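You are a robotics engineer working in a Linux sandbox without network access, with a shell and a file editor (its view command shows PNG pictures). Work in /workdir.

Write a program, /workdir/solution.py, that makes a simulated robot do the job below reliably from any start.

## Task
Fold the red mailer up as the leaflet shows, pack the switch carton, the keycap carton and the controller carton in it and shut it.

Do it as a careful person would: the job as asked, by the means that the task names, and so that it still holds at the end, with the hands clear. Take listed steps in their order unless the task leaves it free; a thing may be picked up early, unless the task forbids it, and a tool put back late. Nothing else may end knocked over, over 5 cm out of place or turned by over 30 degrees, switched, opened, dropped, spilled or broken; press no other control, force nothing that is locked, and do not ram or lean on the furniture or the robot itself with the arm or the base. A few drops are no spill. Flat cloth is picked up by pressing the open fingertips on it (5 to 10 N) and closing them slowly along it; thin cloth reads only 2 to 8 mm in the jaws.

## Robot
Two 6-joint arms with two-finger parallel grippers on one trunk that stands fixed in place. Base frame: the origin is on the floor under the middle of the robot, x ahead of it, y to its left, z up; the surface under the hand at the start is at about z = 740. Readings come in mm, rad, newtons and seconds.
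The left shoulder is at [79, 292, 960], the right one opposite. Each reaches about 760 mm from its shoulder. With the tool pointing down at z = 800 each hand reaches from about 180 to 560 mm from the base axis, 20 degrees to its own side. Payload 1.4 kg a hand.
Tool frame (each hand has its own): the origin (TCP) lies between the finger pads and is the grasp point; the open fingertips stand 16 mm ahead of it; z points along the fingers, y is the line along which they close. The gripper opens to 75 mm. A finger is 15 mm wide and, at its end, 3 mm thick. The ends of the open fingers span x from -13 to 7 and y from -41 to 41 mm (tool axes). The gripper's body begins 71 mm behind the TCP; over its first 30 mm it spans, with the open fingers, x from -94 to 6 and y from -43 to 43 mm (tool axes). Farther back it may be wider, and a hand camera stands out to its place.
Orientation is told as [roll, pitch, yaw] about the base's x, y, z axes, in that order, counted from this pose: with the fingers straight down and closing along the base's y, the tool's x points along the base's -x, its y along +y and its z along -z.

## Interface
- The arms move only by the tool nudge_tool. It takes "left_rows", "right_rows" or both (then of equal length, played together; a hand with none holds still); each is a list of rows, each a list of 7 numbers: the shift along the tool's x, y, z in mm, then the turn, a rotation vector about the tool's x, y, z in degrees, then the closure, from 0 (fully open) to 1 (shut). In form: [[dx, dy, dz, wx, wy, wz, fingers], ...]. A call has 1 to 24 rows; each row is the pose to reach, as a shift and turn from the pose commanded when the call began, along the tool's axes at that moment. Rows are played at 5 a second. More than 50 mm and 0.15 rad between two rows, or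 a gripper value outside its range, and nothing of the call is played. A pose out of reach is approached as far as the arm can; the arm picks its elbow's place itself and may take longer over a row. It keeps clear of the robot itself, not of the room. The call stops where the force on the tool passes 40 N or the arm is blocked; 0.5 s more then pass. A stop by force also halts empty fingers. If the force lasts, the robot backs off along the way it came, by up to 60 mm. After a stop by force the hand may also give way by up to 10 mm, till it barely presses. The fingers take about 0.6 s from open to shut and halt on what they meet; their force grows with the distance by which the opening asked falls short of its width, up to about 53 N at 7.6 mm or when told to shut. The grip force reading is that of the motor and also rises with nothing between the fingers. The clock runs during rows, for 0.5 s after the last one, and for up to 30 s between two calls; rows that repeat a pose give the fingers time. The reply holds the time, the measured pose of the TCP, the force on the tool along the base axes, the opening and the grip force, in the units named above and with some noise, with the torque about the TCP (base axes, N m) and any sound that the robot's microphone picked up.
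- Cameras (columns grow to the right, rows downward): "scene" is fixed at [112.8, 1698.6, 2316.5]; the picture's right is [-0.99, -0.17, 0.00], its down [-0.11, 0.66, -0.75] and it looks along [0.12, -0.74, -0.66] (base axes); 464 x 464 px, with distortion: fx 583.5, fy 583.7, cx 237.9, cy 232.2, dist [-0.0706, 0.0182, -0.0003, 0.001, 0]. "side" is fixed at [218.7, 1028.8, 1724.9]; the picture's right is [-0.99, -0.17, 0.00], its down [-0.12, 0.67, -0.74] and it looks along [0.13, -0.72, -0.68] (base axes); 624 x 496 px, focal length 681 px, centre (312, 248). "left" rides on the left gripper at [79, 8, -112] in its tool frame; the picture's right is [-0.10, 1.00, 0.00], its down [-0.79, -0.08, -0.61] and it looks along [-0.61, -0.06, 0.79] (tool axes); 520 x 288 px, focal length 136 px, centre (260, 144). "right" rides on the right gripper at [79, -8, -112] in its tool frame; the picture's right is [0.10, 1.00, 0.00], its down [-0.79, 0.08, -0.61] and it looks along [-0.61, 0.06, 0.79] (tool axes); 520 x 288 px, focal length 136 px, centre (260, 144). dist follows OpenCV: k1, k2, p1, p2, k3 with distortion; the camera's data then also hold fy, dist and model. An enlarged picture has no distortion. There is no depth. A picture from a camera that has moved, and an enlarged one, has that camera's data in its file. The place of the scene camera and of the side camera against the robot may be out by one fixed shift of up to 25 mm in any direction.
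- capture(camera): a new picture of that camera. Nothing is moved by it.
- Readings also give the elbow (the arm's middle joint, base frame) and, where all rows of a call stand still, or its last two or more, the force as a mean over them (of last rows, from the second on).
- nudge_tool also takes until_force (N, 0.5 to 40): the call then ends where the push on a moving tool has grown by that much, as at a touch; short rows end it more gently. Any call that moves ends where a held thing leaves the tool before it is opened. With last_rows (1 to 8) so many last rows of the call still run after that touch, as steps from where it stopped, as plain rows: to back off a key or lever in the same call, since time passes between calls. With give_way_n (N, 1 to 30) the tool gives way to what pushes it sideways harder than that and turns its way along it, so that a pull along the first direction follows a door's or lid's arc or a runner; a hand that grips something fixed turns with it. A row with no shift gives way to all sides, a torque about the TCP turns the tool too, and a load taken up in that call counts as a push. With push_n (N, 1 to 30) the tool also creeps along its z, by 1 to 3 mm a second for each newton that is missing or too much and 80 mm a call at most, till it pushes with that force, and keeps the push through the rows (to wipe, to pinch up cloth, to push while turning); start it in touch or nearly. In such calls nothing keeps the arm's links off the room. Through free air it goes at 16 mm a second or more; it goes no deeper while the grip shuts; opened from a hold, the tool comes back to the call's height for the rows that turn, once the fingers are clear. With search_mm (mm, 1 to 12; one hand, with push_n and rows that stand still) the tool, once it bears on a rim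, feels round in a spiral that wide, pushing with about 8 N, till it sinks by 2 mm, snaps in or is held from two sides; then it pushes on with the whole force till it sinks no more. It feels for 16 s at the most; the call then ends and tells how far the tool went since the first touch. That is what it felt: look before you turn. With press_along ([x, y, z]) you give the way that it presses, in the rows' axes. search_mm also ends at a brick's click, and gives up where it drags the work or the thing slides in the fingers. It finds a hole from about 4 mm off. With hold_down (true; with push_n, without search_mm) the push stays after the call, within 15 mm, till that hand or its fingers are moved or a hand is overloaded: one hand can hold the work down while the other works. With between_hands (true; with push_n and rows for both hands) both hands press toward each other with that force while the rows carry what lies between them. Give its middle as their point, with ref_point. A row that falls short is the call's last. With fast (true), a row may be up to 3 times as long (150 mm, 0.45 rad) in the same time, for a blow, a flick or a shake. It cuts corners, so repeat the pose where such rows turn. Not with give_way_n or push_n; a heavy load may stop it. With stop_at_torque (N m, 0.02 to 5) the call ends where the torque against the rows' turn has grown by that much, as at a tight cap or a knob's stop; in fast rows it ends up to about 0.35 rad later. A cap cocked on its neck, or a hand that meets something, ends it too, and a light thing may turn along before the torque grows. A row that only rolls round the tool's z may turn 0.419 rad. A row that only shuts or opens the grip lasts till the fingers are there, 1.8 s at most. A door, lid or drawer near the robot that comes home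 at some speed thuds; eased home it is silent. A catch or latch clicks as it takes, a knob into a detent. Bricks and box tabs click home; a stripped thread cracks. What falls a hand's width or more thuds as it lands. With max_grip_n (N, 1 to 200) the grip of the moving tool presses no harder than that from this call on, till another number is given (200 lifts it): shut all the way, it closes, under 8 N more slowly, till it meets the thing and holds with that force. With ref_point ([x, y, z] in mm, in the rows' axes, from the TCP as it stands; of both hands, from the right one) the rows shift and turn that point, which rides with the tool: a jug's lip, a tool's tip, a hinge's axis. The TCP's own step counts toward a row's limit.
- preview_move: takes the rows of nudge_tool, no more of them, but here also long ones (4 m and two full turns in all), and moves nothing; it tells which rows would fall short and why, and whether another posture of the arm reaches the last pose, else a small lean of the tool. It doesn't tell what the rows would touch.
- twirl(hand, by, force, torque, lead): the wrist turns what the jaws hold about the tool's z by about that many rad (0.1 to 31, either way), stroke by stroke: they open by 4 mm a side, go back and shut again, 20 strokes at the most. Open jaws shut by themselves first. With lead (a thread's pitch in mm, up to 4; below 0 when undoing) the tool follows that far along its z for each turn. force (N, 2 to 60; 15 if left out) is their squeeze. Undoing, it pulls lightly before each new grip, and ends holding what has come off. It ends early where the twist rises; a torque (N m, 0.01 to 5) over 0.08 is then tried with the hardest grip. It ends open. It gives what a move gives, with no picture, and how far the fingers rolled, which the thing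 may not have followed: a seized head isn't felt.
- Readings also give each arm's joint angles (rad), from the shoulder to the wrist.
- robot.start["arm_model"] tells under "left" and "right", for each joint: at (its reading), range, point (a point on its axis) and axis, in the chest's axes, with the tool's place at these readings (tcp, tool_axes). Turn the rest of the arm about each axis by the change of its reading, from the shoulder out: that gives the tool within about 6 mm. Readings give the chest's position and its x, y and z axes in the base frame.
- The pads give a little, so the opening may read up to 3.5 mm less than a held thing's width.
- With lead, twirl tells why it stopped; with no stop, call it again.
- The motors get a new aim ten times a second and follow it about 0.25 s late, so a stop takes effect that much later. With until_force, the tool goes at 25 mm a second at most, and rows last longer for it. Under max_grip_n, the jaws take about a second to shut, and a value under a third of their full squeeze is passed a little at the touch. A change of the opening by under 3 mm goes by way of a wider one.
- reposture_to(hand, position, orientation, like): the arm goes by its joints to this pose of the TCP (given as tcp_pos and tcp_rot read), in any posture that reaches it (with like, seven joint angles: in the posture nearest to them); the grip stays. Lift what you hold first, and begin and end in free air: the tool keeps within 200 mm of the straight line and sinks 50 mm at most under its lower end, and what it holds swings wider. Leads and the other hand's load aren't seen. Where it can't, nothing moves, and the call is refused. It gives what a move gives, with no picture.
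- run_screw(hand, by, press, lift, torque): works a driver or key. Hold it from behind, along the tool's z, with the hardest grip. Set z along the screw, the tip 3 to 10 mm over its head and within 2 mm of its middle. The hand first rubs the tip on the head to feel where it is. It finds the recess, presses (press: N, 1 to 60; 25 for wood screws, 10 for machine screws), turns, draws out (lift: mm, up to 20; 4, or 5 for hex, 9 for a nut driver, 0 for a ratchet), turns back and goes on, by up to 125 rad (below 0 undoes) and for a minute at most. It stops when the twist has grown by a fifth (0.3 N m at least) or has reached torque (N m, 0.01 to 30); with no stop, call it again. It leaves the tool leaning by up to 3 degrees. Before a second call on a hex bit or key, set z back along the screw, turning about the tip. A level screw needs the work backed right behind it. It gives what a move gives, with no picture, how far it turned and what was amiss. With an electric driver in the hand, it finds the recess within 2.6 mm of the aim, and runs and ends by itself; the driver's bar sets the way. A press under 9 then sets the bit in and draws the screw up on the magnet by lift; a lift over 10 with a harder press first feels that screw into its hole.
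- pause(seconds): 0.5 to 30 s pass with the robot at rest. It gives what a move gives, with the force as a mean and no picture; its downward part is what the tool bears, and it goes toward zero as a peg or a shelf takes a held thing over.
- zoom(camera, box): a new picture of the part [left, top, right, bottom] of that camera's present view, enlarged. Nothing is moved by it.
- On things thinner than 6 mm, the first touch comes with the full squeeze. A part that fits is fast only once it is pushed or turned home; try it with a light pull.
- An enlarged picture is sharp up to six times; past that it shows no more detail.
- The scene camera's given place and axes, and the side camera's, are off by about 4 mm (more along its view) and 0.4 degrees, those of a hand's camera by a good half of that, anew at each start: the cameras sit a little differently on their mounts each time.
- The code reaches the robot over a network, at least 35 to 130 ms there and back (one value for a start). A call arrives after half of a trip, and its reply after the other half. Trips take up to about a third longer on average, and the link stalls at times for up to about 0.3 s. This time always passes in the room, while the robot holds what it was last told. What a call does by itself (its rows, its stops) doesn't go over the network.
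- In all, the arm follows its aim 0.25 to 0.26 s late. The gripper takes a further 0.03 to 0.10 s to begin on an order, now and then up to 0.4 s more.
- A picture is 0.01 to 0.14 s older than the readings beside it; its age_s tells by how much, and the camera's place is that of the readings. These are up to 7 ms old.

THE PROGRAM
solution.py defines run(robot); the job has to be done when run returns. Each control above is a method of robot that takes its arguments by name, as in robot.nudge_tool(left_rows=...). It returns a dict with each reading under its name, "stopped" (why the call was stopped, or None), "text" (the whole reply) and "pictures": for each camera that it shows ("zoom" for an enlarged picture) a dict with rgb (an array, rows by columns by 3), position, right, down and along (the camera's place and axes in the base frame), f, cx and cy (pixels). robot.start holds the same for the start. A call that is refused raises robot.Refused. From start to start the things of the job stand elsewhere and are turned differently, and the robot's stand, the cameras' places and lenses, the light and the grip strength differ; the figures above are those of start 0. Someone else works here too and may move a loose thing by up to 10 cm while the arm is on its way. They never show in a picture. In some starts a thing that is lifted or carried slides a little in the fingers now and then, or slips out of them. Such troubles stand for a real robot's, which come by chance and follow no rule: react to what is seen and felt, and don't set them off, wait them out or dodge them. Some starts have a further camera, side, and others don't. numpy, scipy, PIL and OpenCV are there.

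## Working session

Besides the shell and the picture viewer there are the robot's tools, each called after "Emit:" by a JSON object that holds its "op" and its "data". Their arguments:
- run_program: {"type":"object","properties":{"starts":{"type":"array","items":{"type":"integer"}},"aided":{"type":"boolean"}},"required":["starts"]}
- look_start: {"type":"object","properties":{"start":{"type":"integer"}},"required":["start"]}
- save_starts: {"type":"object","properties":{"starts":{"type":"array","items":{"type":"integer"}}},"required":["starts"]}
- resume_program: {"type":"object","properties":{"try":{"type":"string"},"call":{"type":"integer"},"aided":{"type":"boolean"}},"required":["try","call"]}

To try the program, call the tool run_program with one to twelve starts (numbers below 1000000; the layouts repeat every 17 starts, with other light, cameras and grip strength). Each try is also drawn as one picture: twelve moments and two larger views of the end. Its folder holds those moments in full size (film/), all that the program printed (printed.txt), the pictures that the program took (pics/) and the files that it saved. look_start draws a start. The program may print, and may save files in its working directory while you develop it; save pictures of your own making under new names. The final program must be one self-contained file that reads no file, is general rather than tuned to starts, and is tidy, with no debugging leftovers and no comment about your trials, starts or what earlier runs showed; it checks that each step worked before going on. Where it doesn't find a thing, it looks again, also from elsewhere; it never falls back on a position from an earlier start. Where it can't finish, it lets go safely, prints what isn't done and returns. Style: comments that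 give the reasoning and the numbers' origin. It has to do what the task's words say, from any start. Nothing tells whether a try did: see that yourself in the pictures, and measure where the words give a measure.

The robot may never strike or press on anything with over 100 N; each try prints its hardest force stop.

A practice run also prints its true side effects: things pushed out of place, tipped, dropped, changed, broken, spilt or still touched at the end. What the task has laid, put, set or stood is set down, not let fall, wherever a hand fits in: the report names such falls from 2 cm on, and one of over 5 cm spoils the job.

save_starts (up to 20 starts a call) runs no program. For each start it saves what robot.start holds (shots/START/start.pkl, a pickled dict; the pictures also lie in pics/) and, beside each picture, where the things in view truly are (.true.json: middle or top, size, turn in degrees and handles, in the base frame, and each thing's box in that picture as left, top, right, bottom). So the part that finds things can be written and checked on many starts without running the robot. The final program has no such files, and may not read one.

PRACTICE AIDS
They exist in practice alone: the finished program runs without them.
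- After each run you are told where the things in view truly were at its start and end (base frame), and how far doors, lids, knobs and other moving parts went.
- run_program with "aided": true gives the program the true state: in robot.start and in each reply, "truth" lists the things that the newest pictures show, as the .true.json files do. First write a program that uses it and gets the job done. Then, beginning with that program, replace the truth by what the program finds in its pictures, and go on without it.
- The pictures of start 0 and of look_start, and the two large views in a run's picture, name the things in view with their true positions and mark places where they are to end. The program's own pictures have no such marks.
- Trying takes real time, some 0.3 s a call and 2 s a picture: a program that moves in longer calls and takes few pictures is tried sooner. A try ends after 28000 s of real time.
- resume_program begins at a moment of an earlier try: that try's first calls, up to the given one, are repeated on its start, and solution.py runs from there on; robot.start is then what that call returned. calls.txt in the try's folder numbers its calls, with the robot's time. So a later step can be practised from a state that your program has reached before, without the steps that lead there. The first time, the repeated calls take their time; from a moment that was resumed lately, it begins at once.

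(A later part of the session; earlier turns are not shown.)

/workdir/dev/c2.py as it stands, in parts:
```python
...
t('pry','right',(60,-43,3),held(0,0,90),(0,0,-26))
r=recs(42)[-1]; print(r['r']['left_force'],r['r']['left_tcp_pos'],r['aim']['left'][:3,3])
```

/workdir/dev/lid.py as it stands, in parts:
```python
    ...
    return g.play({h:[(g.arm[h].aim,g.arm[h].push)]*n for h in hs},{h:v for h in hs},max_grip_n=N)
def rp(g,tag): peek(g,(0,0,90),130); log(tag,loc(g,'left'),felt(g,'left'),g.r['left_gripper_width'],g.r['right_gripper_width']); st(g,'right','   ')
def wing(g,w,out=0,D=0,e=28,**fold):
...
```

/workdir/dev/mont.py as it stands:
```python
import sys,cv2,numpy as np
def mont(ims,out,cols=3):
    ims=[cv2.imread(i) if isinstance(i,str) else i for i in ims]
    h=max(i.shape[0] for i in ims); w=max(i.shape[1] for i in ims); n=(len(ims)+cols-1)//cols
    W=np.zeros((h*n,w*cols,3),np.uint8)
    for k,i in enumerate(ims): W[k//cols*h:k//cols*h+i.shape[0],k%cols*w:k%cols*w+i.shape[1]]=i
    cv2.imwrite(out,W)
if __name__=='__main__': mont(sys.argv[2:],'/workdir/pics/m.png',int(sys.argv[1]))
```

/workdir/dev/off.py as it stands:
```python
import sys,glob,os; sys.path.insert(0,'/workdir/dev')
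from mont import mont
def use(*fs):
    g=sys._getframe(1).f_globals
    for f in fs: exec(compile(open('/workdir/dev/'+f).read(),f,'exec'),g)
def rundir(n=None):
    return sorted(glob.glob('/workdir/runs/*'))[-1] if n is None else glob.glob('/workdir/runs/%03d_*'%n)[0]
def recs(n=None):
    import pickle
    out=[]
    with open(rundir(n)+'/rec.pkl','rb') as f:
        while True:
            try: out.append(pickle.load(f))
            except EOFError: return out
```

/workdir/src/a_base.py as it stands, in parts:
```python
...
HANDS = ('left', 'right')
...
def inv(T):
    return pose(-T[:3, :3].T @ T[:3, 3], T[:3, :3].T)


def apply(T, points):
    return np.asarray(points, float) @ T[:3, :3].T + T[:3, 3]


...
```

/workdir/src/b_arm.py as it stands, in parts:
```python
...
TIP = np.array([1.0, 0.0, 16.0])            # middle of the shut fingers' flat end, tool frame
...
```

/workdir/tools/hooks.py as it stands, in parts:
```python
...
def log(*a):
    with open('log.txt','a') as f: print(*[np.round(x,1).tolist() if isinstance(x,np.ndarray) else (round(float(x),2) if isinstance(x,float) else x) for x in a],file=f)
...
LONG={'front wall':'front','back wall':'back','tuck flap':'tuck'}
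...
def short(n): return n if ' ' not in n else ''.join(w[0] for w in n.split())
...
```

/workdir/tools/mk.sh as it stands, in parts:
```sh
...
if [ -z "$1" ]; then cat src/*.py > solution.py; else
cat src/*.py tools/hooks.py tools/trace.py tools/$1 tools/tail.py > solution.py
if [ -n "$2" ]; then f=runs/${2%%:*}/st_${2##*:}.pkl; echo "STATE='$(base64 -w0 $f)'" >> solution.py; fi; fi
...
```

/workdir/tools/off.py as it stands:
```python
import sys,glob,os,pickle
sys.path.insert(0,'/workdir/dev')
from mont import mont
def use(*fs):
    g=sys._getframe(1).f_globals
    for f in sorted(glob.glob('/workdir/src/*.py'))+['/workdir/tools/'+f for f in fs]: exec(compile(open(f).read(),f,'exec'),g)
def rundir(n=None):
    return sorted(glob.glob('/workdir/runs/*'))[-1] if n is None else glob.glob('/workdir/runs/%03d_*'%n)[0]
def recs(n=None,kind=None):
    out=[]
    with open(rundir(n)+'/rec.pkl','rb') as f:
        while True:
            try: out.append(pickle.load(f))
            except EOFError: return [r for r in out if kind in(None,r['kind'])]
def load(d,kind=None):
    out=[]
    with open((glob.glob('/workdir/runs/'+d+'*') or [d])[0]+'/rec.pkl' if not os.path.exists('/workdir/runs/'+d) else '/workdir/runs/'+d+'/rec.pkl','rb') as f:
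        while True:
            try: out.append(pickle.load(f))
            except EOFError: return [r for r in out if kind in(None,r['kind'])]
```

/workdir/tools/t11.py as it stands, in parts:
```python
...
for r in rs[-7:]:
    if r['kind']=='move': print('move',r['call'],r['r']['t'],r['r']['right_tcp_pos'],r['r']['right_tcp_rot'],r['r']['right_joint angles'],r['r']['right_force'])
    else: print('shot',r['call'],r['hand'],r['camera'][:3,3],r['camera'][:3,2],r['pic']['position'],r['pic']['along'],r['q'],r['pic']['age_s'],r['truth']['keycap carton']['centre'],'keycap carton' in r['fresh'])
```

Emit:
{"op": "run_program", "data": {"starts": [3,2,7,14], "aided": true}}

```text
start 3: the program ran to its end; ended at 578 s after 281 calls; force stops 1, the hardest at 40 N; side effects: spares box front is still touched; spares box right side is still touched; spares box right inner is still touched; picture: runs/075_start3/film.png
truly, at the start (base frame, mm): red mailer middle [313.0, 25.0, 741.0], turned -89.0 degrees; switch carton middle [493.0, 246.0, 749.0], turned -125.0 degrees; red mailer inside top [317.0, 25.0, 743.0], turned -89.0 degrees; keycap carton middle [352.0, -318.0, 748.0], turned -103.0 degrees; controller carton middle [471.0, -212.0, 748.0], turned -173.0 degrees; red mailer right inner wall middle [317.0, -161.0, 741.0], turned to -0.0 degrees (shut 90.0, open 0.0); red mailer right wall top middle [316.0, -130.0, 741.0], turned to -0.0 degrees (shut 90.0, open 0.0); red mailer right outer wall middle [316.0, -97.0, 741.0], turned to -0.0 degrees (shut 90.0, open 0.0); red mailer right back ear middle [394.0, -85.0, 741.0], turned to 0.0 degrees (shut 90.0, open 0.0); red mailer right front ear middle [236.0, -89.0, 741.0],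 turned to -0.0 degrees (shut 90.0, open 0.0); red mailer left front ear middle [231.0, 135.0, 741.0], turned to -0.0 degrees (shut 90.0, open 0.0); red mailer front wall middle [232.0, 23.0, 741.0], turned to 0.0 degrees (shut 90.0, open 0.0); red mailer right lid wing middle [475.0, -74.0, 741.0], turned to 0.0 degrees (shut 90.0, open 0.0); red mailer left outer wall middle [309.0, 147.0, 741.0], turned to -0.0 degrees (shut 90.0, open 0.0); red mailer left wall top middle [309.0, 180.0, 741.0], turned to -0.0 degrees (shut 90.0, open 0.0); red mailer left inner wall middle [308.0, 211.0, 741.0], turned to -0.0 degrees (shut 90.0, open 0.0)
truly, at the end (base frame, mm): red mailer middle [390.0, -143.0, 863.0], turned -89.0 degrees; switch carton middle [471.0, 376.0, 749.0], turned -180.0 degrees; red mailer inside top [394.0, -143.0, 862.0], turned -89.0 degrees; keycap carton middle [473.0, -373.0, 748.0], turned -180.0 degrees; controller carton middle [363.0, -374.0, 748.0], turned 180.0 degrees; red mailer right front ear middle [382.0, -240.0, 895.0], turned to 90.0 degrees (shut 90.0, open 0.0); red mailer right inner wall middle [411.0, -233.0, 875.0], turned to 123.2 degrees (shut 90.0, open 0.0); red mailer right outer wall middle [409.0, -239.0, 871.0], turned to 90.5 degrees (shut 90.0, open 0.0); red mailer right wall top middle [427.0, -239.0, 896.0], turned to 54.9 degrees (shut 90.0, open 0.0); red mailer right back ear middle [439.0, -232.0, 853.0], turned to 90.0 degrees (shut 90.0, open 0.0); red mailer front wall middle [360.0, -154.0, 919.0], turned to 77.1 degrees (shut 90.0, open 0.0); red mailer right lid wing middle [514.0, -249.0, 887.0], turned to 6.8 degrees (shut 90.0, open 0.0); red mailer back wall middle [453.0, -140.0, 852.0], turned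 to 77.2 degrees (shut 90.0, open 0.0); red mailer lid middle [513.0, -147.0, 902.0], turned to -0.9 degrees (shut 90.0, open 0.0); red mailer left front ear middle [378.0, -60.0, 925.0], turned to 83.3 degrees (shut 90.0, open 0.0); red mailer left back ear middle [436.0, -51.0, 883.0], turned to 80.5 degrees (shut 90.0, open 0.0)
truly, parts that move: red mailer right inner wall turns from 90 (shut) to 0 (open) degrees: -0 at the start, -0 to 137 on the way, 123.2 at the end; red mailer right wall top turns from 90 (shut) to 0 (open) degrees: -0 at the start, -8.3 to 73 on the way, 54.9 at the end; red mailer right outer wall turns from 90 (shut) to 0 (open) degrees: -0 at the start, -0 to 91.4 on the way, 90.5 at the end; red mailer right back ear turns from 90 (shut) to 0 (open) degrees: 0 at the start, -7.1 to 143.7 on the way, 90 at the end; red mailer right front ear turns from 90 (shut) to 0 (open) degrees: -0 at the start, -12.3 to 152.2 on the way, 90 at the end; red mailer left front ear turns from 90 (shut) to 0 (open) degrees: -0 at the start, -12.3 to 145.3 on the way, 83.3 at the end; red mailer front wall turns from 90 (shut) to 0 (open) degrees: 0 at the start, 0 to 140.7 on the way, 77.1 at the end; red mailer right lid wing turns from 90 (shut) to 0 (open) degrees: 0 at the start, 0 to 19.1 on the way, 6.8 at the end
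While trying to roll the right side wall: stopped in row 9 (right hand): the force on the tool passed its limit at 40 N (the readings are from after the stop); the commanded pose is now the measured one
While trying to roll the right side wall: stopped in row 6 (right hand): the held thing left the tool; the commanded pose is now the measured one
While trying to roll the right side wall: stopped in row 7 (right hand): the held thing left the tool; the commanded pose is now the measured one
Stopped: the mailer does not look as expected. Not done: roll the right side wall; roll the left side wall; pack the switch carton; pack the controller carton; pack the keycap carton; fold the tuck; shut the lid

start 2: the program ran to its end; ended at 358 s after 190 calls; force stops 0; side effects: none; picture: runs/075_start2/film.png
truly, at the start (base frame, mm): red mailer middle [439.0, 47.0, 741.0], turned -107.0 degrees; switch carton middle [582.0, 276.0, 749.0], turned 173.0 degrees; red mailer inside top [443.0, 46.0, 743.0], turned -107.0 degrees; keycap carton middle [680.0, -217.0, 748.0], turned -28.0 degrees; controller carton middle [452.0, -271.0, 748.0], turned 31.0 degrees; red mailer front wall middle [362.0, 71.0, 741.0], turned to 0.0 degrees (shut 90.0, open 0.0); red mailer right inner wall middle [383.0, -131.0, 741.0], turned to -0.0 degrees (shut 90.0, open 0.0); red mailer right front ear middle [330.0, -37.0, 741.0], turned to -0.0 degrees (shut 90.0, open 0.0); red mailer right wall top middle [393.0, -101.0, 741.0], turned to -0.0 degrees (shut 90.0, open 0.0); red mailer right outer wall middle [402.0, -70.0, 741.0], turned to -0.0 degrees (shut 90.0, open 0.0); red mailer left front ear middle [397.0, 178.0, 741.0], turned to -0.0 degrees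 (shut 90.0, open 0.0); red mailer left outer wall middle [475.0, 164.0, 741.0], turned to -0.0 degrees (shut 90.0, open 0.0); red mailer right back ear middle [481.0, -84.0, 741.0], turned to 0.0 degrees (shut 90.0, open 0.0); red mailer left wall top middle [485.0, 195.0, 741.0], turned to -0.0 degrees (shut 90.0, open 0.0); red mailer back wall middle [516.0, 23.0, 741.0], turned to -0.0 degrees (shut 90.0, open 0.0); red mailer left inner wall middle [494.0, 225.0, 741.0], turned to -0.0 degrees (shut 90.0, open 0.0)
truly, at the end (base frame, mm): red mailer middle [426.0, -7.0, 741.0], turned -92.0 degrees; switch carton middle [480.0, 363.0, 749.0], turned 178.0 degrees; red mailer inside top [430.0, -7.0, 743.0], turned -92.0 degrees; keycap carton middle [462.0, -383.0, 748.0], turned -2.0 degrees; controller carton middle [360.0, -382.0, 748.0], turned -1.0 degrees; red mailer right inner wall middle [420.0, -193.0, 742.0], turned to 0.1 degrees (shut 90.0, open 0.0); red mailer left inner wall middle [431.0, 179.0, 742.0], turned to 0.1 degrees (shut 90.0, open 0.0); red mailer right wall top middle [421.0, -162.0, 742.0], turned to -0.1 degrees (shut 90.0, open 0.0); red mailer right lid wing middle [508.0, -112.0, 844.0], turned to 7.3 degrees (shut 90.0, open 0.0); red mailer left wall top middle [430.0, 148.0, 742.0], turned to 0.9 degrees (shut 90.0, open 0.0); red mailer left lid wing middle [517.0, 94.0, 843.0], turned to 0.0 degrees (shut 90.0, open 0.0); red mailer left front ear middle [370.0, 107.0, 768.0], turned to -0.7 degrees (shut 90.0, open 0.0); red mailer right front ear middle [386.0, -96.0, 774.0], turned to 89.6 degrees (shut 90.0, open 0.0); red mailer right outer wall middle [422.0, -129.0, 742.0], turned to 0.0 degrees (shut 90.0,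 open 0.0); red mailer left outer wall middle [429.0, 116.0, 742.0], turned to 0.1 degrees (shut 90.0, open 0.0); red mailer right back ear middle [463.0, -101.0, 775.0], turned to 81.0 degrees (shut 90.0, open 0.0)
truly, parts that move: red mailer front wall turns from 90 (shut) to 0 (open) degrees: 0 at the start, 0 to 139.5 on the way, 73.9 at the end; red mailer right inner wall turns from 90 (shut) to 0 (open) degrees: -0 at the start, -0 to 0.2 on the way, 0.1 at the end; red mailer right front ear turns from 90 (shut) to 0 (open) degrees: -0 at the start, -9.7 to 153.6 on the way, 89.6 at the end; red mailer right wall top turns from 90 (shut) to 0 (open) degrees: -0 at the start, -0.2 to 0.1 on the way, -0.1 at the end; red mailer right outer wall turns from 90 (shut) to 0 (open) degrees: -0 at the start, -0 to 0.2 on the way, 0 at the end; red mailer left front ear turns from 90 (shut) to 0 (open) degrees: -0 at the start, -9.7 to 0.8 on the way, -0.7 at the end; red mailer left outer wall turns from 90 (shut) to 0 (open) degrees: -0 at the start, -0.1 to 2.6 on the way, 0.1 at the end; red mailer right back ear turns from 90 (shut) to 0 (open) degrees: 0 at the start, -7.7 to 140.8 on the way, 81 at the end
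Stopped: could not fold the right ears in. Not done: fold the right ears in; fold the left ears in; square the tray; roll the right side wall; roll the left side wall; pack the switch carton; pack the controller carton; pack the keycap carton; fold the tuck; shut the lid

start 7: the program ran to its end; ended at 233 s after 173 calls; force stops 0; side effects: none; picture: runs/075_start7/film.png
truly, at the start (base frame, mm): red mailer middle [390.0, -100.0, 741.0], turned 30.0 degrees; switch carton middle [564.0, 121.0, 749.0], turned -76.0 degrees; red mailer inside top [388.0, -97.0, 743.0], turned 30.0 degrees; keycap carton middle [475.0, -419.0, 748.0], turned -166.0 degrees; controller carton middle [343.0, -302.0, 748.0], turned -64.0 degrees; red mailer left front ear middle [331.0, -224.0, 741.0], turned to -0.0 degrees (shut 90.0, open 0.0); red mailer left inner wall middle [228.0, -192.0, 741.0], turned to -0.0 degrees (shut 90.0, open 0.0); red mailer left wall top middle [255.0, -177.0, 741.0], turned to -0.0 degrees (shut 90.0, open 0.0); red mailer left outer wall middle [283.0, -161.0, 741.0], turned to -0.0 degrees (shut 90.0, open 0.0); red mailer front wall middle [429.0, -170.0, 741.0], turned to 0.0 degrees (shut 90.0, open 0.0); red mailer left back ear middle [253.0, -87.0, 741.0], turned to 0.0 degrees (shut 90.0, open 0.0); red mailer tuck flap middle [274.0, 104.0, 741.0], turned to -0.0 degrees (shut 90.0, open 0.0); red mailer right lid wing middle [401.0, 90.0, 741.0], turned to 0.0 degrees (shut 90.0, open 0.0); red mailer back wall middle [350.0, -30.0, 741.0], turned to -0.0 degrees (shut 90.0, open 0.0); red mailer right front ear middle [527.0, -114.0, 741.0], turned to -0.0 degrees (shut 90.0, open 0.0); red mailer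 left lid wing middle [221.0, -12.0, 741.0], turned to 0.0 degrees (shut 90.0, open 0.0)
truly, at the end (base frame, mm): red mailer middle [293.0, -28.0, 742.0], turned -84.0 degrees; switch carton middle [471.0, 365.0, 749.0], turned -1.0 degrees; red mailer inside top [297.0, -27.0, 743.0], turned -84.0 degrees; keycap carton middle [475.0, -419.0, 748.0], turned -166.0 degrees; controller carton middle [351.0, -382.0, 748.0], turned -1.0 degrees; red mailer left inner wall middle [273.0, 158.0, 742.0], turned to 0.0 degrees (shut 90.0, open 0.0); red mailer right inner wall middle [313.0, -213.0, 742.0], turned to -0.0 degrees (shut 90.0, open 0.0); red mailer left wall top middle [277.0, 126.0, 742.0], turned to 0.0 degrees (shut 90.0, open 0.0); red mailer right wall top middle [310.0, -182.0, 742.0], turned to -0.0 degrees (shut 90.0, open 0.0); red mailer left outer wall middle [280.0, 94.0, 742.0], turned to 0.0 degrees (shut 90.0, open 0.0); red mailer right outer wall middle [306.0, -150.0, 742.0], turned to 0.0 degrees (shut 90.0, open 0.0); red mailer right front ear middle [227.0, -148.0, 742.0], turned to 0.2 degrees (shut 90.0, open 0.0); red mailer left back ear middle [360.0, 92.0, 742.0], turned to 0.2 degrees (shut 90.0, open 0.0); red mailer left front ear middle [203.0, 76.0, 742.0], turned to 0.1 degrees (shut 90.0, open 0.0); red mailer right back ear middle [384.0, -131.0, 742.0], turned to 0.3 degrees (shut 90.0, open 0.0); red mailer left lid wing middle [441.0, 92.0, 742.0], turned to 0.1 degrees (shut 90.0, open 0.0)
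truly, parts that move: red mailer left front ear turns from 90 (shut) to 0 (open) degrees: -0 at the start, -0 to 0.1 on the way, 0.1 at the end; red mailer left inner wall turns from 90 (shut) to 0 (open) degrees: -0 at the start, -0 to -0 on the way, 0 at the end; red mailer left wall top turns from 90 (shut) to 0 (open) degrees: -0 at the start, -0 to -0 on the way, 0 at the end; red mailer left outer wall turns from 90 (shut) to 0 (open) degrees: -0 at the start, -0 to -0 on the way, 0 at the end; red mailer front wall turns from 90 (shut) to 0 (open) degrees: 0 at the start, 0 to 0.1 on the way, 0.1 at the end; red mailer left back ear turns from 90 (shut) to 0 (open) degrees: 0 at the start, 0 to 0.2 on the way, 0.2 at the end; red mailer tuck flap turns from 90 (shut) to 0 (open) degrees: -0 at the start, -0 to -0 on the way, -0 at the end; red mailer right lid wing turns from 90 (shut) to 0 (open) degrees: 0 at the start, 0 to 0.1 on the way, 0.1 at the end
While looking round: a carton is not to be seen
While trying to bring the mailer to its place: a hand fell short of its pose
Stopped: could not bring the mailer to its place. Not done: lift the back wall; lift the front wall; raise the front wall; raise the back wall; fold the right ears in; fold the left ears in; square the tray; roll the right side wall; roll the left side wall; pack the switch carton; pack the controller carton; pack the keycap carton; fold the tuck; shut the lid

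start 14: the program ran to its end; ended at 568 s after 272 calls; force stops 0; side effects: none; picture: runs/075_start14/film.png
truly, at the start (base frame, mm): red mailer middle [320.0, -44.0, 741.0], turned -111.0 degrees; switch carton middle [536.0, 284.0, 749.0], turned 168.0 degrees; red mailer inside top [324.0, -45.0, 743.0], turned -111.0 degrees; keycap carton middle [541.0, -280.0, 748.0], turned -1.0 degrees; controller carton middle [357.0, -327.0, 748.0], turned -106.0 degrees; red mailer right back ear middle [353.0, -177.0, 741.0], turned to 0.0 degrees (shut 90.0, open 0.0); red mailer right wall top middle [264.0, -188.0, 741.0], turned to -0.0 degrees (shut 90.0, open 0.0); red mailer right outer wall middle [276.0, -158.0, 741.0], turned to -0.0 degrees (shut 90.0, open 0.0); red mailer right inner wall middle [253.0, -217.0, 741.0], turned to -0.0 degrees (shut 90.0, open 0.0); red mailer right lid wing middle [432.0, -198.0, 741.0], turned to 0.0 degrees (shut 90.0, open 0.0); red mailer front wall middle [246.0, -15.0, 741.0], turned to 0.0 degrees (shut 90.0, open 0.0); red mailer left front ear middle [288.0, 90.0, 741.0], turned to -0.0 degrees (shut 90.0, open 0.0); red mailer back wall middle [396.0, -73.0, 741.0], turned to -0.0 degrees (shut 90.0, open 0.0); red mailer left outer wall middle [365.0, 70.0, 741.0], turned to -0.0 degrees (shut 90.0, open 0.0); red mailer right front ear middle [206.0, -120.0, 741.0], turned to -0.0 degrees (shut 90.0, open 0.0); red mailer left wall top middle [377.0, 100.0, 741.0], turned to -0.0 degrees (shut 90.0, open 0.0)
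truly, at the end (base frame, mm): red mailer middle [412.0, 45.0, 741.0], turned -33.0 degrees; switch carton middle [480.0, 379.0, 749.0], turned -180.0 degrees; red mailer inside top [414.0, 48.0, 743.0], turned -33.0 degrees; keycap carton middle [480.0, -374.0, 748.0], turned 0.0 degrees; controller carton middle [368.0, -372.0, 748.0], turned -180.0 degrees; red mailer left lid wing middle [373.0, 175.0, 843.0], turned to -1.3 degrees (shut 90.0, open 0.0); red mailer tuck flap middle [474.0, 140.0, 914.0], turned to -0.9 degrees (shut 90.0, open 0.0); red mailer lid middle [460.0, 118.0, 843.0], turned to -0.6 degrees (shut 90.0, open 0.0); red mailer left back ear middle [355.0, 128.0, 775.0], turned to 82.3 degrees (shut 90.0, open 0.0); red mailer back wall middle [445.0, 96.0, 769.0], turned to 70.7 degrees (shut 90.0, open 0.0); red mailer left wall top middle [284.0, 128.0, 758.0], turned to 1.1 degrees (shut 90.0, open 0.0); red mailer left inner wall middle [259.0, 144.0, 767.0], turned to 1.2 degrees (shut 90.0, open 0.0); red mailer left outer wall middle [310.0, 111.0, 749.0], turned to 15.4 degrees (shut 90.0, open 0.0); red mailer right lid wing middle [545.0, 61.0, 844.0], turned to 5.1 degrees (shut 90.0, open 0.0); red mailer right front ear middle [468.0, -33.0, 772.0], turned to 90.8 degrees (shut 90.0, open 0.0); red mailer right inner wall middle [509.0, -19.0, 814.0], turned to 76.4 degrees (shut 90.0, open 0.0)
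truly, parts that move: red mailer right back ear turns from 90 (shut) to 0 (open) degrees: 0 at the start, -6.7 to 141.4 on the way, 82.8 at the end; red mailer right wall top turns from 90 (shut) to 0 (open) degrees: -0 at the start, -15.6 to 70.7 on the way, 0.9 at the end; red mailer right outer wall turns from 90 (shut) to 0 (open) degrees: -0 at the start, -0 to 91.7 on the way, 51.7 at the end; red mailer right inner wall turns from 90 (shut) to 0 (open) degrees: -0 at the start, -0 to 130.7 on the way, 76.4 at the end; red mailer right lid wing turns from 90 (shut) to 0 (open) degrees: 0 at the start, 0 to 16.3 on the way, 5.1 at the end; red mailer front wall turns from 90 (shut) to 0 (open) degrees: 0 at the start, 0 to 139.7 on the way, 80.5 at the end; red mailer left front ear turns from 90 (shut) to 0 (open) degrees: -0 at the start, -10.3 to 151.4 on the way, 89.8 at the end; red mailer back wall turns from 90 (shut) to 0 (open) degrees: -0 at the start, -0 to 92.7 on the way, 70.7 at the end
While trying to roll the right side wall: stopped in row 24 (right hand): the arm was blocked (hand on the other arm); the commanded pose is now the measured one
Stopped: the mailer does not look as expected. Not done: roll the right side wall; roll the left side wall; pack the switch carton; pack the controller carton; pack the keycap carton; fold the tuck; shut the lid
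```

```bash
cd /workdir; cat > tools/lg.sh <<'EOF'
#!/bin/bash
# lg.sh run [from-step]
for d in /workdir/runs/$1*; do echo "#### $(basename $d)"; awk -v s="${2:-0}" 's==0||f{print} $0~"= st "s" "{f=1}' $d/log.txt | grep -v "^park\|^drag  c\|real time" | sed 's/ the commanded pose is now the measured one//; s/None \[//' | awk '/^   = st/{printf " [st%s]",$3; next} /^look/{sub(/^look +/,""); printf " > %s",$0; next} {printf "\n%s",$0}' | cut -c1-${W:-230}; echo; done
EOF
chmod +x tools/lg.sh; tools/lg.sh 075_start3 3; tools/lg.sh 075_start14 3
```

```text
#### 075_start3
 > c72 t102 [0.003] @297 -7 -90 err 6 -0 -0.2 |  > c79 t113 [0.003] @293 -16 -90 err 6 -1 -0.2 | 
lift_back  c91 t156  > c94 t158 [0.002] @288 -13 -91 err 5 -2 -0.2 | back=77/78? rw=8/7 [st4] > c101 t169 [0.014] @410 -3 -90 err 5 -1 0.3 | back=68/78? > c108 t179 [0.006] @443 -1 -90 err 5 -1 0.1 | back=68/78?
start_front  c117 t206  > c120 t209 [0.004] @447 10 -99 err 5 -1 0.3 | front=26/27? back=67/69? rw=8/7 [st5] > c127 t220 [0.005] @433 2 -92 err 6 -1 -0.3 | 
raise_front  c132 t241  > c135 t245 [0.008] @433 2 -92 err 6 -1 -0.3 | front=88/81? back=68/69? [st6]
raise_back  c140 t262  > c143 t265 [0.017] @433 2 -92 err 6 -1 -0.4 | front=92/81? back=80/81? [st7]
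fold_ears right c153 t295  > c156 t299 [0.011] @433 3 -92 err 6 -0 -0.5 | front=75/76? back=70/70? rfe=-3/87 rbe=81/83
fold_ears right c162 t318  > c165 t322 [0.01] @434 3 -92 err 6 -0 -0.5 | front=75/76? back=70/70? rfe=78/90 rbe=81/83 [st8]
fold_ears left c175 t352  > c178 t356 [0.011] @433 2 -93 err 5 -1 -0.6 | front=79/77? back=72/70? lfe=80/84 lbe=78/81? rfe=78/90 [st9]
square_up  c183 t374  > c186 t378 [0.02] @434 2 -92 err 5 -0 -0.1 | front=76/81? back=80/81? rfe=78/90 [st10]
roll_side right c200 t415  > c203 t419 [0.019] @435 5 -90 err 7 -1 0.4 | front=78/81? back=78/80? ro=50/51 rt=85/37 ri=99/66
  !! call 213 stopped in row 9 (right hand): the force on the tool passed its limit at 40 N (the readings are from after the stop); ['stopped in row 9 (right hand): the force on the tool passed its limit at 40 N (the readings are 
XX roll_side right call 213 Trouble('stopped in row 9 (right hand): the force on the tool passed its limit at 40 N (the readings are from after the stop); the commanded pose is n
  !! call 214 stopped in row 2 (right hand): the held thing left the tool; ['stopped in row 2 (right hand): the held thing left the tool; the commanded pose is now the measured one']
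withdraw  c220 t461  > c223 t462 [0.018] @431 24 -91 err 6 -1 0.3 | front=84/81? back=77/79? ro=50/52 rt=8/22 ri=85/70 > c230 t474 [0.014] @431 3 -89 err 6 -0 0.4 | rt=7/22 ri=84/69
  !! call 242 stopped in row 6 (right hand): the held thing left the tool; ['stopped in row 6 (right hand): the held thing left the tool; the commanded pose is now the measured one']
XX roll_side right call 242 Trouble('stopped in row 6 (right hand): the held thing left the tool;')
withdraw  c249 t518  > c252 t519 [0.029] @419 2 -92 err 6 -1 -0.4 | front=85/81? back=78/80? ro=51/52 rt=8/15 ri=84/76
  !! call 262 stopped in row 7 (right hand): the held thing left the tool; ['stopped in row 7 (right hand): the held thing left the tool; the commanded pose is now the measured one']
XX roll_side right call 262 Trouble('stopped in row 7 (right hand): the held thing left the tool;')
withdraw  c269 t560 
XX look  call 275 Trouble('the mailer does not look as expected')
withdraw  c281 t578 

#### 075_start14
 > c74 t98 [0.003] @297 -22 -93 err -3 -1 -0.4 | 
lift_back  c86 t138  > c89 t141 [0.003] @292 -19 -95 err -4 -1 0.4 | back=77/78? rw=3/3 [st4] > c96 t151 [0.004] @422 -1 -90 err -4 -2 -0.5 | back=68/78? > c103 t160 [0.012] @446 0 -90 err -4 -2 -0.2 | back=68/78?
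start_front  c112 t186  > c115 t190 [0.026] @450 13 -100 err -3 -2 0.4 | front=25/26? back=68/69? rw=6/5 [st5] > c122 t201 [0.012] @428 1 -91 err -3 -2 0.1 | 
raise_front  c127 t220  > c130 t224 [0.019] @427 2 -91 err -4 -2 0.3 | front=71/80? back=67/69? [st6]
raise_back  c135 t242  > c138 t244 [0.01] @427 2 -91 err -4 -1 0.2 | front=71/80? back=79/80? lid=3/1? [st7]
fold_ears right c148 t273  > c151 t276 [0.009] @431 2 -91 err -0 -1 -0.4 | front=74/75? back=78/72? lid=-6/1? rfe=-5/88 rbe=72/81
fold_ears right c157 t295  > c160 t299 [0.008] @430 2 -91 err -1 -1 -0.3 | front=75/75? back=77/72? lid=-5/1? rfe=-0/89 rbe=72/81
fold_ears right c166 t317  > c169 t321 [0.005] @430 2 -91 err -1 -1 -0.3 | front=76/75? back=77/72? lid=-4/1? rfe=79/91 rbe=73/81 [st8]
fold_ears left c179 t350  > c182 t354 [0.025] @428 2 -91 err -3 -1 -0.4 | front=79/76? back=73/70? lid=-4/1? lfe=0/85 lbe=78/83? rfe=79/91 rbe=73/81
fold_ears left c188 t372  > c191 t376 [0.026] @428 1 -91 err -3 -2 -0.2 | front=83/76? back=72/70? lfe=1/89 lbe=78/83? rfe=79/91
fold_ears left c197 t395  > c200 t399 [0.023] @428 1 -91 err -3 -2 -0.1 | front=86/76? back=73/70? lfe=80/90 lbe=77/83? rfe=79/91 [st9]
square_up  c205 t416  > c208 t419 [0.011] @427 1 -91 err -4 -2 0.0 | front=75/81? back=80/81? lfe=80/90 rfe=79/91 [st10]
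roll_side right c222 t455  > c225 t459 [0.008] @428 7 -89 err -2 -1 0.1 | front=87/81? back=77/79? lfe=80/90 ro=46/48 rt=57/36 ri=95/68 rbe=90/81?
roll_side right c239 t501  > c242 t504 [0.007] @431 13 -87 err -3 -2 -0.2 | front=85/81? back=78/80? lfe=80/90 ro=43/44 rt=3/12 ri=86/76 rbe=90/81?
  !! call 254 stopped in row 24 (right hand): the arm was blocked (hand on the other arm); ['the left forearm leant on something, up to 12 N', 'stopped in row 24 (right hand): the arm was blocked (hand on the other arm); the comma
XX roll_side right call 254 Trouble('stopped in row 24 (right hand): the arm was blocked (hand on the other arm);')
withdraw  c260 t553 
XX look  call 266 Trouble('the mailer does not look as expected')
withdraw  c272 t568 
```

```bash
cd /workdir; tools/lg.sh 075_start2; tools/lg.sh 075_start7
```

```text
#### 075_start2

  centre failed right
calibrate  c30 t26 err 1 10 1.2
survey  c33 t31 s 576 290 (-6 14 1) k 684 -198 (4 19 6) c 463 -262 (11 9 -1)
pick switch c38 t41 p12 w37.6 s 581 289 (2 12 1) > c44 t47 [0.002] @440 56 -106 err 1 9 1.1 |  [st1]
survey  c51 t56 k 686 -201 (6 16 1)
pick keycap c56 t67 p46 w39.1 k 694 -202 (14 13 2) > c62 t75 [0.002] @440 57 -106 err 1 10 1.1 |  [st2]
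pick controller c67 t84 p0 w31.3 c 463 -261 (7 11 1) > c73 t91 [0.002] @440 57 -106 err 1 10 1.1 |  [st3] > c80 t102 [0.002] @378 -6 -96 err 3 8 1.2 |  > c87 t112 [0.001] @367 -15 -92 err 3 8 1.2 | 
lift_back  c99 t154  > c102 t156 [0.004] @361 -12 -93 err 2 7 1.7 | back=76/77? rw=9/7 [st4] > c109 t166 [0.021] @438 1 -90 err 2 10 1.2 | back=69/77?
start_front  c118 t191  > c121 t195 [0.016] @441 11 -99 err 3 9 1.3 | front=25/26? back=68/70? rw=8/7 [st5] > c128 t206 [0.02] @428 2 -90 err 2 9 1.6 | 
raise_front  c133 t226  > c136 t230 [0.026] @428 3 -90 err 3 9 1.8 | front=78/80? back=69/70? [st6]
raise_back  c141 t247  > c144 t249 [0.002] @428 2 -90 err 3 9 1.6 | front=78/80? back=80/81? [st7]
fold_ears right c154 t278  > c157 t282 [0.029] @431 2 -91 err 6 9 1.5 | front=73/74? back=73/70? rfe=-3/89 rbe=75/81
fold_ears right c163 t301  > c166 t304 [0.031] @430 2 -90 err 4 9 1.6 | front=73/74? back=72/70? rfe=-2/89 rbe=75/81?
fold_ears right c172 t323  > c175 t327 [0.031] @431 1 -90 err 5 8 1.6 | front=73/74? back=73/70? rfe=-2/90 rbe=74/81
fold_ears right c181 t346  > c184 t349 [0.031] @430 2 -90 err 4 9 1.6 | front=73/74? back=72/70? rfe=-2/90 rbe=74/81
withdraw  c190 t358 

#### 075_start7

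calibrate  c29 t27 err 9 7 0.5
XX survey  call 38 Trouble('a carton is not to be seen')
calibrate  c67 t65 err 9 7 0.5
survey  c76 t75 s 571 131 (7 10 2) k 490 -411 (15 8 1) c 357 -295 (14 7 1)
pick switch c82 t88 p25 w37.4 s 571 126 (10 5 1) > c88 t97 [0.001] @399 -93 31 err 9 7 0.5 |  [st1]
pick controller c101 t120 p0 w31.0 c 434 -350 (13 7 1) > c107 t127 [0.001] @398 -93 31 err 8 7 0.5 |  [st3] > c114 t139 [0.001] @390 -81 16 err 9 7 0.7 |  > c121 t150 [0.002] @381 -68 -0 err 8 7 0.9 |  > c128 t162 [0.002] @373 -57
  !! call 151 "right hand out of reach, approached as far as the arm can: row 12 (row 12: the arm would meet the robot's body; short by 9.0 mm and 0.052 rad)"]
XX drag  call 151 Trouble('a hand fell short of its pose')
withdraw  c157 t212  > c160 t213 [0.002] @309 -25 -76 err 7 6 1.0 |  > c167 t224 [0.002] @301 -22 -83 err 8 6 1.1 | 
withdraw  c173 t233 
```

```bash
cd /workdir/tools; cat > mv.py <<'EOF'
from off import *
use('hooks.py')
d,a,b=sys.argv[1],int(sys.argv[2]),int(sys.argv[3]); keep=sys.argv[4].split(',') if len(sys.argv)>4 else None
for r in load(d,'move'):
    if a<=r['call']<=b:
        tr=r['r'].get('truth',[]); T={short(LONG.get(e['name'].replace('red mailer ',''),e['name'].replace('red mailer ',''))):round(e['now']) for e in tr if 'now' in e and abs(e['now'])>1}
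        m=[e for e in tr if e['name']=='red mailer']
        print(r['call'],'%.0f'%r['r']['t'],*[tuple(apply(inv(r['box'])@r['true'][h],TIP).round().astype(int).tolist()) for h in HANDS],'w%.0f/%.0f'%(r['r']['left_gripper_width'],r['r']['right_gripper_width']),'F%.0f/%.0f'%(r['r']['left_force'][2],r['r']['right_force'][2]),
          ' '.join('%s=%d'%kv for kv in sorted(T.items()) if keep is None or kv[0] in keep),'|',*(('%.0f %.0f %.0f y%.0f t%s'%(*m[0]['centre'],m[0]['yaw'],m[0].get('tilt')),) if m else ()))
EOF
python3 mv.py 075_start3 187 200; python3 mv.py 075_start14 209 222;  python3 mv.py 075_start3 66 77 x; python3 mv.py 075_start3 95 99 x; python3 mv.py 075_start7 108 112 x; grep -h "rep\|shut\|low\|^[0-9]" ../runs/060_start3/log.txt | cut -c1-200
```

```text
187 383 (-55, -57, 36) (254, -9, 48) w34/0 F0/0 back=81 front=81 lbe=81 lfe=84 lid=1 | 429 2 741 y-92 t0
188 386 (-55, -56, 35) (254, -9, 48) w3/0 F2/-0 back=80 front=87 lbe=81 lfe=84 | 428 4 741 y-90 t0
189 387 (-61, -55, 52) (244, -10, 13) w3/0 F-2/0 back=79 front=81 lbe=81 lfe=84 lo=4 lt=1 | 428 6 760 y-90 t9
190 388 (-62, -55, 52) (193, -10, 7) w3/0 F-1/0 back=79 front=81 lbe=81 lfe=84 lo=4 lt=1 rbe=83 rfe=90 | 428 6 760 y-90 t9
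191 390 (-61, -54, 33) (190, -8, 18) w3/0 F12/-1 back=78 front=90 lbe=81 lfe=84 lt=1 rbe=83 rfe=90 ri=6 ro=11 rt=7 | 429 7 742 y-89 t0
192 392 (-61, -54, 33) (98, -9, 42) w3/0 F13/-3 front=90 lbe=81 lfe=84 lt=1 rbe=87 rfe=90 ri=2 ro=82 rt=3 rw=7 | 429 8 742 y-89 t0
193 397 (-61, -54, 33) (72, -8, 35) w3/40 F13/3 back=78 front=90 lbe=81 lfe=84 rbe=90 rfe=90 ri=62 ro=88 rt=73 rw=7 | 428 7 741 y-90 t0
194 399 (-60, -55, 34) (80, -4, 12) w3/25 F15/1 back=79 front=90 lbe=81 lfe=84 lt=1 rbe=92 rfe=90 ri=98 ro=90 rt=66 | 428 7 741 y-90 t0
195 400 (-61, -55, 33) (88, -3, 12) w3/9 F13/-1 back=79 front=90 lbe=81 lfe=84 lt=1 rbe=90 rfe=90 ri=116 ro=90 rt=64 | 428 7 741 y-90 t0
196 404 (-61, -55, 33) (88, -6, 9) w3/9 F13/-1 back=80 front=90 lbe=81 lfe=84 lt=1 rbe=90 rfe=90 ri=118 ro=90 rt=62 | 428 7 742 y-90 t0
197 405 (-61, -55, 33) (88, -6, 9) w3/26 F14/-0 back=80 front=90 lbe=81 lfe=84 lt=1 rbe=89 rfe=90 ri=110 ro=90 rt=61 | 428 7 742 y-90 t0
198 411 (-61, -55, 33) (83, -5, 64) w3/0 F13/6 front=90 lbe=81 lfe=84 lt=1 rbe=85 rfe=90 ri=76 ro=51 rt=42 rw=7 | 427 6 741 y-90 t0
199 412 (-61, -55, 33) (129, -50, 108) w3/0 F15/-1 back=80 front=90 lbe=81 lfe=84 lt=1 rfe=90 ri=66 ro=51 rt=37 rw=7 | 427 6 742 y-90 t0
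200 415 (-91, -61, 112) (130, -51, 108) w30/0 F-0/-0 front=81 lbe=81 lfe=84 rbe=83 rfe=90 ri=66 ro=51 rt=37 rw=7 | 428 6 741 y-90 t0
209 424 (-55, -55, 36) (254, -11, 50) w34/0 F0/1 back=81 front=81 lbe=83 lfe=90 lid=1 | 431 3 741 y-91 t0
210 426 (-56, -54, 35) (254, -11, 50) w3/0 F0/0 back=79 front=86 lbe=83 lfe=90 | 433 5 742 y-89 t0
211 428 (-63, -54, 52) (244, -10, 14) w3/0 F0/0 back=79 front=81 lbe=83 lfe=90 lo=4 | 432 7 760 y-89 t9
212 429 (-63, -54, 52) (193, -9, 8) w3/0 F-2/1 back=79 front=81 lbe=83 lfe=90 lo=4 rfe=91 | 432 7 760 y-89 t9
213 430 (-63, -55, 33) (190, -8, 19) w3/0 F12/-1 back=78 front=90 lbe=83 lfe=90 rbe=81 rfe=91 ri=6 ro=11 rt=6 | 432 9 741 y-88 t0
214 432 (-67, -54, 32) (91, -1, 64) w3/0 F13/4 front=90 lbe=83 lfe=90 rbe=87 rfe=91 ri=5 ro=81 rt=8 rw=5 | 434 17 741 y-87 t0
215 437 (-67, -54, 32) (64, -9, 34) w3/43 F13/2 back=77 front=90 lbe=83 lfe=90 rbe=89 rfe=91 ri=63 ro=88 rt=71 rw=5 | 433 16 741 y-88 t0
216 439 (-67, -54, 32) (71, -4, 14) w3/25 F13/2 back=78 front=90 lbe=83 lfe=90 rbe=89 rfe=91 ri=102 ro=89 rt=61 | 433 16 741 y-88 t0
217 441 (-68, -54, 32) (78, -4, 14) w3/11 F12/1 back=78 front=90 lbe=83 lfe=90 rbe=90 rfe=90 ri=115 ro=90 rt=61 | 432 16 742 y-88 t0
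218 444 (-67, -55, 32) (79, -5, 13) w3/9 F14/-3 back=79 front=90 lbe=83 lfe=90 rbe=90 rfe=90 ri=120 ro=90 rt=59 | 432 15 742 y-89 t0
219 445 (-67, -55, 32) (81, -5, 12) w3/26 F13/-1 back=79 front=90 lbe=83 lfe=90 rbe=90 rfe=90 ri=117 ro=90 rt=54 | 432 15 742 y-89 t0
220 451 (-67, -55, 32) (84, -7, 63) w3/0 F12/6 front=90 lbe=83 lfe=90 rbe=81 rfe=90 ri=78 ro=48 rt=40 rw=5 | 430 13 741 y-90 t0
221 452 (-67, -55, 32) (129, -48, 110) w3/0 F15/-0 back=79 front=90 lbe=83 lfe=90 rfe=90 ri=68 ro=48 rt=36 rw=5 | 430 13 742 y-90 t0
222 455 (-91, -62, 114) (129, -48, 110) w30/0 F-1/0 front=81 lbe=83 lfe=90 rbe=81 rfe=90 ri=68 ro=48 rt=36 rw=5 | 430 8 741 y-89 t0
66 94 (-95, -6, 4) (94, -8, 4) w0/0 F4/5  | 313 25 741 y-89 t0
67 97 (-92, -6, 4) (92, -6, 4) w0/0 F1/2  | 291 -7 741 y-90 t0
68 98 (-93, -5, 4) (94, -7, 4) w0/0 F2/2  | 291 -7 741 y-90 t0
69 100 (-95, 2, 33) (93, -1, 33) w0/0 F-0/-1  | 291 -7 742 y-90 t0
70 102 (-240, 1, 150) (241, 0, 150) w0/0 F-2/0  | 291 -7 742 y-90 t0
73 105 (-95, -7, 3) (95, -8, 4) w0/0 F4/4  | 291 -7 741 y-90 t0
74 109 (-96, -6, 4) (93, -4, 4) w0/0 F5/2  | 288 -14 741 y-90 t0
75 110 (-93, -6, 4) (94, -6, 3) w0/0 F4/3  | 287 -15 741 y-90 t0
76 111 (-95, 0, 32) (93, 0, 34) w0/0 F-1/-1  | 287 -15 742 y-90 t0
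77 113 (-241, 1, 150) (240, 0, 149) w0/0 F2/-1  | 287 -15 742 y-90 t0
95 161 (-180, -6, 3) (179, -6, 3) w0/0 F6/5  | 283 -11 742 y-91 t0
96 164 (-177, -4, 4) (178, -4, 4) w0/0 F1/2  | 404 -2 742 y-90 t0
97 166 (-177, -3, 4) (178, -4, 4) w0/0 F3/2  | 405 -2 742 y-90 t0
98 167 (-179, 2, 33) (179, 0, 33) w0/0 F-1/-1  | 405 -2 742 y-90 t0
99 169 (-240, -20, 150) (240, -20, 151) w0/0 F-0/1  | 405 -2 742 y-90 t0
108 131 (19, 94, 3) (-30, -87, 4) w0/0 F3/4  | 390 -100 741 y30 t0
109 134 (20, 96, 3) (-29, -89, 3) w0/0 F3/1  | 381 -88 741 y15 t0
110 136 (19, 94, 3) (-30, -89, 3) w0/0 F3/3  | 381 -88 741 y15 t0
111 137 (25, 91, 34) (-24, -89, 34) w0/0 F-0/0  | 381 -88 742 y15 t0
112 139 (-19, 264, 151) (-21, -214, 152) w0/0 F-0/-1  | 381 -88 742 y15 t0
low [72.3, -3.7, 14.2] F [0.3, 0.7, -1.8] back=83.3 front=90.9 bearL=89.5 fearL=89.5 innerL=73.7 outerL=89.8 topL=89.1 bearR=89.4 innerR=98.6 outerR=89.6 topR=80.6 | 429 -10 741 y-93 t0
shut [80.2, -3.5, 13.9] F [1.5, 0.1, 0.7] front=91.0 bearL=89.5 fearL=89.5 innerL=108.9 outerL=89.9 topL=71.2 bearR=89.4 innerR=98.6 outerR=89.6 topR=80.6 | 429 -10 742 y-93 t0
9.4 22.5
10 [80.7, -5.3, 12.9] F [1.3, 0.2, -9.3] front=91.0 bearL=89.5 fearL=89.5 innerL=108.8 outerL=89.9 topL=71.3 bearR=89.4 innerR=98.6 outerR=89.6 topR=80.5 | 429 -10 741 y-93 t0
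9.2 21.7
20 [80.0, -8.8, 11.6] F [1.3, 0.9, -19.7] front=91.0 bearL=89.9 fearL=89.8 innerL=104.8 outerL=90.4 topL=75.5 bearR=89.4 innerR=98.6 outerR=89.6 topR=80.5 | 429 -10 741 y-93 t0
9.2 21.9
24 [79.0, -9.2, 11.3] F [1.5, 1.0, -23.5] back=83.3 front=91.0 bearL=90.0 fearL=89.9 innerL=100.4 outerL=90.4 topL=80.0 bearR=89.4 innerR=98.6 outerR=89.6 topR=80.5 | 429 -10 741 y-93 t0
9.6 25.1
0 [80.6, -3.2, 13.5] F [1.2, 0.0, 0.7] back=83.3 front=91.0 bearL=89.4 fearL=89.5 innerL=100.3 outerL=89.7 topL=80.1 bearR=89.4 innerR=98.6 outerR=89.6 topR=80.5 | 429 -10 741 y-93 t0
8.9 21.7
8 [91.7, -11.7, 57.6] F [-0.0, 0.2, -7.0] back=83.3 front=91.0 bearL=89.5 fearL=89.5 innerL=100.6 outerL=89.9 topL=78.6 innerR=98.6 outerR=89.6 topR=80.5 | 428 -8 741 y-92 t0
```

```bash
cd /workdir; for r in 053 054 055 056 058 060; do echo "## $r"; python3 - <<EOF
import re
for l in open('runs/${r}_start3/log.txt'):
    if re.search(r'(top|inner)[LR]=',l) and not l.startswith('look') or '!!' in l:
        s='L' if '$r' in('058','060') else 'R'
        print(l.split(' F ')[0][:34],*re.findall(r'F \[.*?\]',l),*re.findall(r'(?:top|inner|outer)%s=\S+'%s,l),l.split('|')[-1].strip()[:22])
EOF
done 2>&1 | cut -c1-170 | head -64
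```

```text
## 053
caught [210.4, -19.7, 24.1] F [-4.4, 0.0, -0.2] innerR=6 outerR=5 topR=6 426 1 741 y-91 t0
50 [155.8, -18.3, 99.9] F [-0.3, -0.1, -0.2] innerR=0 outerR=10 topR=-1 426 1 741 y-91 t0
off [224.9, -8.7, 11.7] F [-0.2, 0.3, 0.0] innerR=0 outerR=10 topR=-1 426 1 741 y-91 t0
90 [99.9, -10.9, 40.5] F [-2.2, 0.2, 0.1] innerR=1 outerR=83 topR=1 426 1 741 y-91 t0
45 [81.2, -11.7, 61.8] F [-1.9, 0.0, -1.4] innerR=13 outerR=91 topR=34 426 1 741 y-91 t0
90 [73.9, -10.0, 49.2] F [-0.6, 0.2, -2.5] innerR=15 outerR=91 topR=80 426 1 741 y-91 t0
130 [72.7, -8.7, 35.1] F [-0.3, 0.5, -3.1] innerR=43 outerR=90 topR=85 426 1 741 y-91 t0
165 [81.8, -6.9, 28.4] F [-3.4, 1.2, -4.0] innerR=76 outerR=90 topR=85 426 1 741 y-91 t0
shut [86.8, -6.8, 28.2] F [-0.1, 1.5, -4.3] innerR=100 outerR=90 topR=71 426 1 741 y-91 t0
open [90.4, -5.8, 28.9] F [-0.6, 1.5, -4.9] innerR=97 outerR=88 topR=68 426 1 741 y-91 t0
done [129.9, -50.4, 109.6] F [0.0, -0.1, 0.2] innerR=56 outerR=51 topR=46 426 1 741 y-91 t0
## 054
165 [82.0, -7.4, 28.0] F [-3.4, 1.3, -4.0] innerR=77 outerR=90 topR=85 426 1 741 y-91 t0
  !! stopped in row 3 (right hand) !! stopped in row 3 (r
## 055
low [81.6, -5.4, 12.2] F [-1.2, 1.1, -3.6] innerR=77 outerR=90 topR=85 426 1 741 y-91 t0
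shut [86.1, -5.0, 12.6] F [0.4, 1.2, -1.9] innerR=94 outerR=89 topR=75 426 1 741 y-91 t0
shut [90.5, -4.8, 12.0] F [-0.2, 1.0, -1.9] innerR=110 outerR=89 topR=69 426 1 741 y-91 t0
shut [91.1, -5.1, 11.9] F [-0.3, 1.0, -2.0] innerR=110 outerR=89 topR=69 426 1 741 y-91 t0
shut [91.1, -5.1, 11.9] F [-0.3, 1.0, -2.0] innerR=110 outerR=89 topR=69 426 1 741 y-91 t0
shut [91.1, -5.1, 11.9] F [-0.3, 1.0, -2.0] innerR=110 outerR=89 topR=69 426 1 741 y-91 t0
open [90.8, -4.7, 12.0] F [-0.2, 0.9, -1.9] innerR=101 outerR=89 topR=68 426 1 741 y-91 t0
done [130.2, -50.4, 110.5] F [0.0, -0.1, -0.2] innerR=62 outerR=51 topR=47 426 1 741 y-91 t0
## 056
low [82.7, -6.1, 12.6] F [-1.1, 0.7, -2.3] innerR=77.6 outerR=90.3 topR=85.3 425 1 741 y-91 t0
shut [88.2, -5.3, 12.9] F [0.7, 0.4, 0.3] innerR=100.1 outerR=89.3 topR=72.7 425 1 741 y-91 t0
6 [91.2, -6.3, 12.5] F [0.2, 0.5, -6.1] innerR=110.5 outerR=89.9 topR=69.5 426 1 741 y-91 t0
12 [91.0, -7.4, 12.0] F [0.2, 0.5, -12.0] innerR=110.4 outerR=89.9 topR=69.6 426 1 741 y-91 t0
18 [90.8, -10.5, 10.4] F [0.3, 0.5, -17.8] innerR=108.4 outerR=89.9 topR=71.7 426 1 741 y-91 t0
12 [90.3, -9.0, 10.6] F [0.5, 0.8, -11.5] innerR=105.7 outerR=90.4 topR=74.5 426 1 741 y-91 t0
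12 [91.2, -8.4, 11.0] F [0.9, 0.9, -11.3] innerR=103.9 outerR=90.4 topR=76.3 426 1 741 y-91 t0
0 [91.8, -5.3, 10.8] F [0.0, -0.3, 1.2] innerR=104.1 outerR=89.7 topR=76.2 426 1 741 y-91 t0
open [91.7, -4.7, 12.3] F [0.1, -0.0, 0.5] innerR=103.3 outerR=89.6 topR=75.8 426 1 741 y-91 t0
done [130.5, -49.4, 110.1] F [-0.0, -0.1, 0.1] innerR=103.3 outerR=89.6 topR=75.8 426 1 741 y-91 t0
## 058
  !! None ['heard: click']
 !! None ['heard: click
8 [90.3, -9.7, 61.1] F [0.0, 0.5, -8.3] 426 1 741 y-91 t0
off [129.8, -49.9, 108.9] F [0.2, -0.3, 0.8] 426 1 741 y-91 t0
caught [208.7, -20.0, 23.8] F [-4.1, 0.1, -0.2] innerL=5.7 outerL=4.9 topL=6.1 426 0 741 y-91 t0
50 [154.0, -18.9, 99.3] F [0.2, 0.1, 0.1] 426 0 741 y-91 t0
off [225.1, -8.7, 11.2] F [-0.2, 0.4, 0.1] 426 0 741 y-91 t0
low [78.4, -10.1, 6.0] F [0.3, 0.1, 1.3] 426 0 741 y-91 t0
shut [91.4, -4.0, 12.1] F [0.1, -0.0, 0.7] 427 0 741 y-91 t0
10 [89.6, -5.7, 10.8] F [0.4, -0.3, -8.7] 427 1 741 y-91 t0
20 [87.7, -8.7, 8.9] F [0.8, 0.2, -18.4] 427 1 741 y-91 t0
24 [87.0, -8.7, 8.9] F [1.0, 0.5, -22.5] 427 0 741 y-91 t0
0 [90.0, -3.7, 10.2] F [0.1, -0.5, 1.8] 427 0 741 y-91 t0
open [89.8, -3.4, 11.0] F [0.1, -0.4, 1.4] 427 0 741 y-91 t0
8 [92.9, -17.7, 49.1] F [0.3, -0.4, -3.7] 427 1 741 y-91 t0
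off [129.6, -50.4, 110.5] F [0.0, 0.1, -0.3] 427 1 741 y-91 t0
## 060
grab 3.0 [55.9, -54.4, 36.0] F [0.3, -0.4, 1.2] 431 -2 742 y-93 t0
tilted [245.9, -8.7, 14.3] F [-0.5, 0.3, -0.1] 428 -5 762 y-93 t7
down [190.5, -9.5, 18.5] F [-0.4, 0.6, -0.0] innerL=5.1 outerL=9.7 topL=5.7 428 -6 741 y-93 t0
low [72.3, -3.7, 14.2] F [0.3, 0.7, -1.8] innerL=73.7 outerL=89.8 topL=89.1 429 -10 741 y-93 t0
shut [80.2, -3.5, 13.9] F [1.5, 0.1, 0.7] innerL=108.9 outerL=89.9 topL=71.2 429 -10 742 y-93 t0
10 [80.7, -5.3, 12.9] F [1.3, 0.2, -9.3] innerL=108.8 outerL=89.9 topL=71.3 429 -10 741 y-93 t0
20 [80.0, -8.8, 11.6] F [1.3, 0.9, -19.7] innerL=104.8 outerL=90.4 topL=75.5 429 -10 741 y-93 t0
  !! None ['heard: click']
 !! None ['heard: click
24 [79.0, -9.2, 11.3] F [1.5, 1.0, -23.5] innerL=100.4 outerL=90.4 topL=80.0 429 -10 741 y-93 t0
0 [80.6, -3.2, 13.5] F [1.2, 0.0, 0.7] innerL=100.3 outerL=89.7 topL=80.1 429 -10 741 y-93 t0
```

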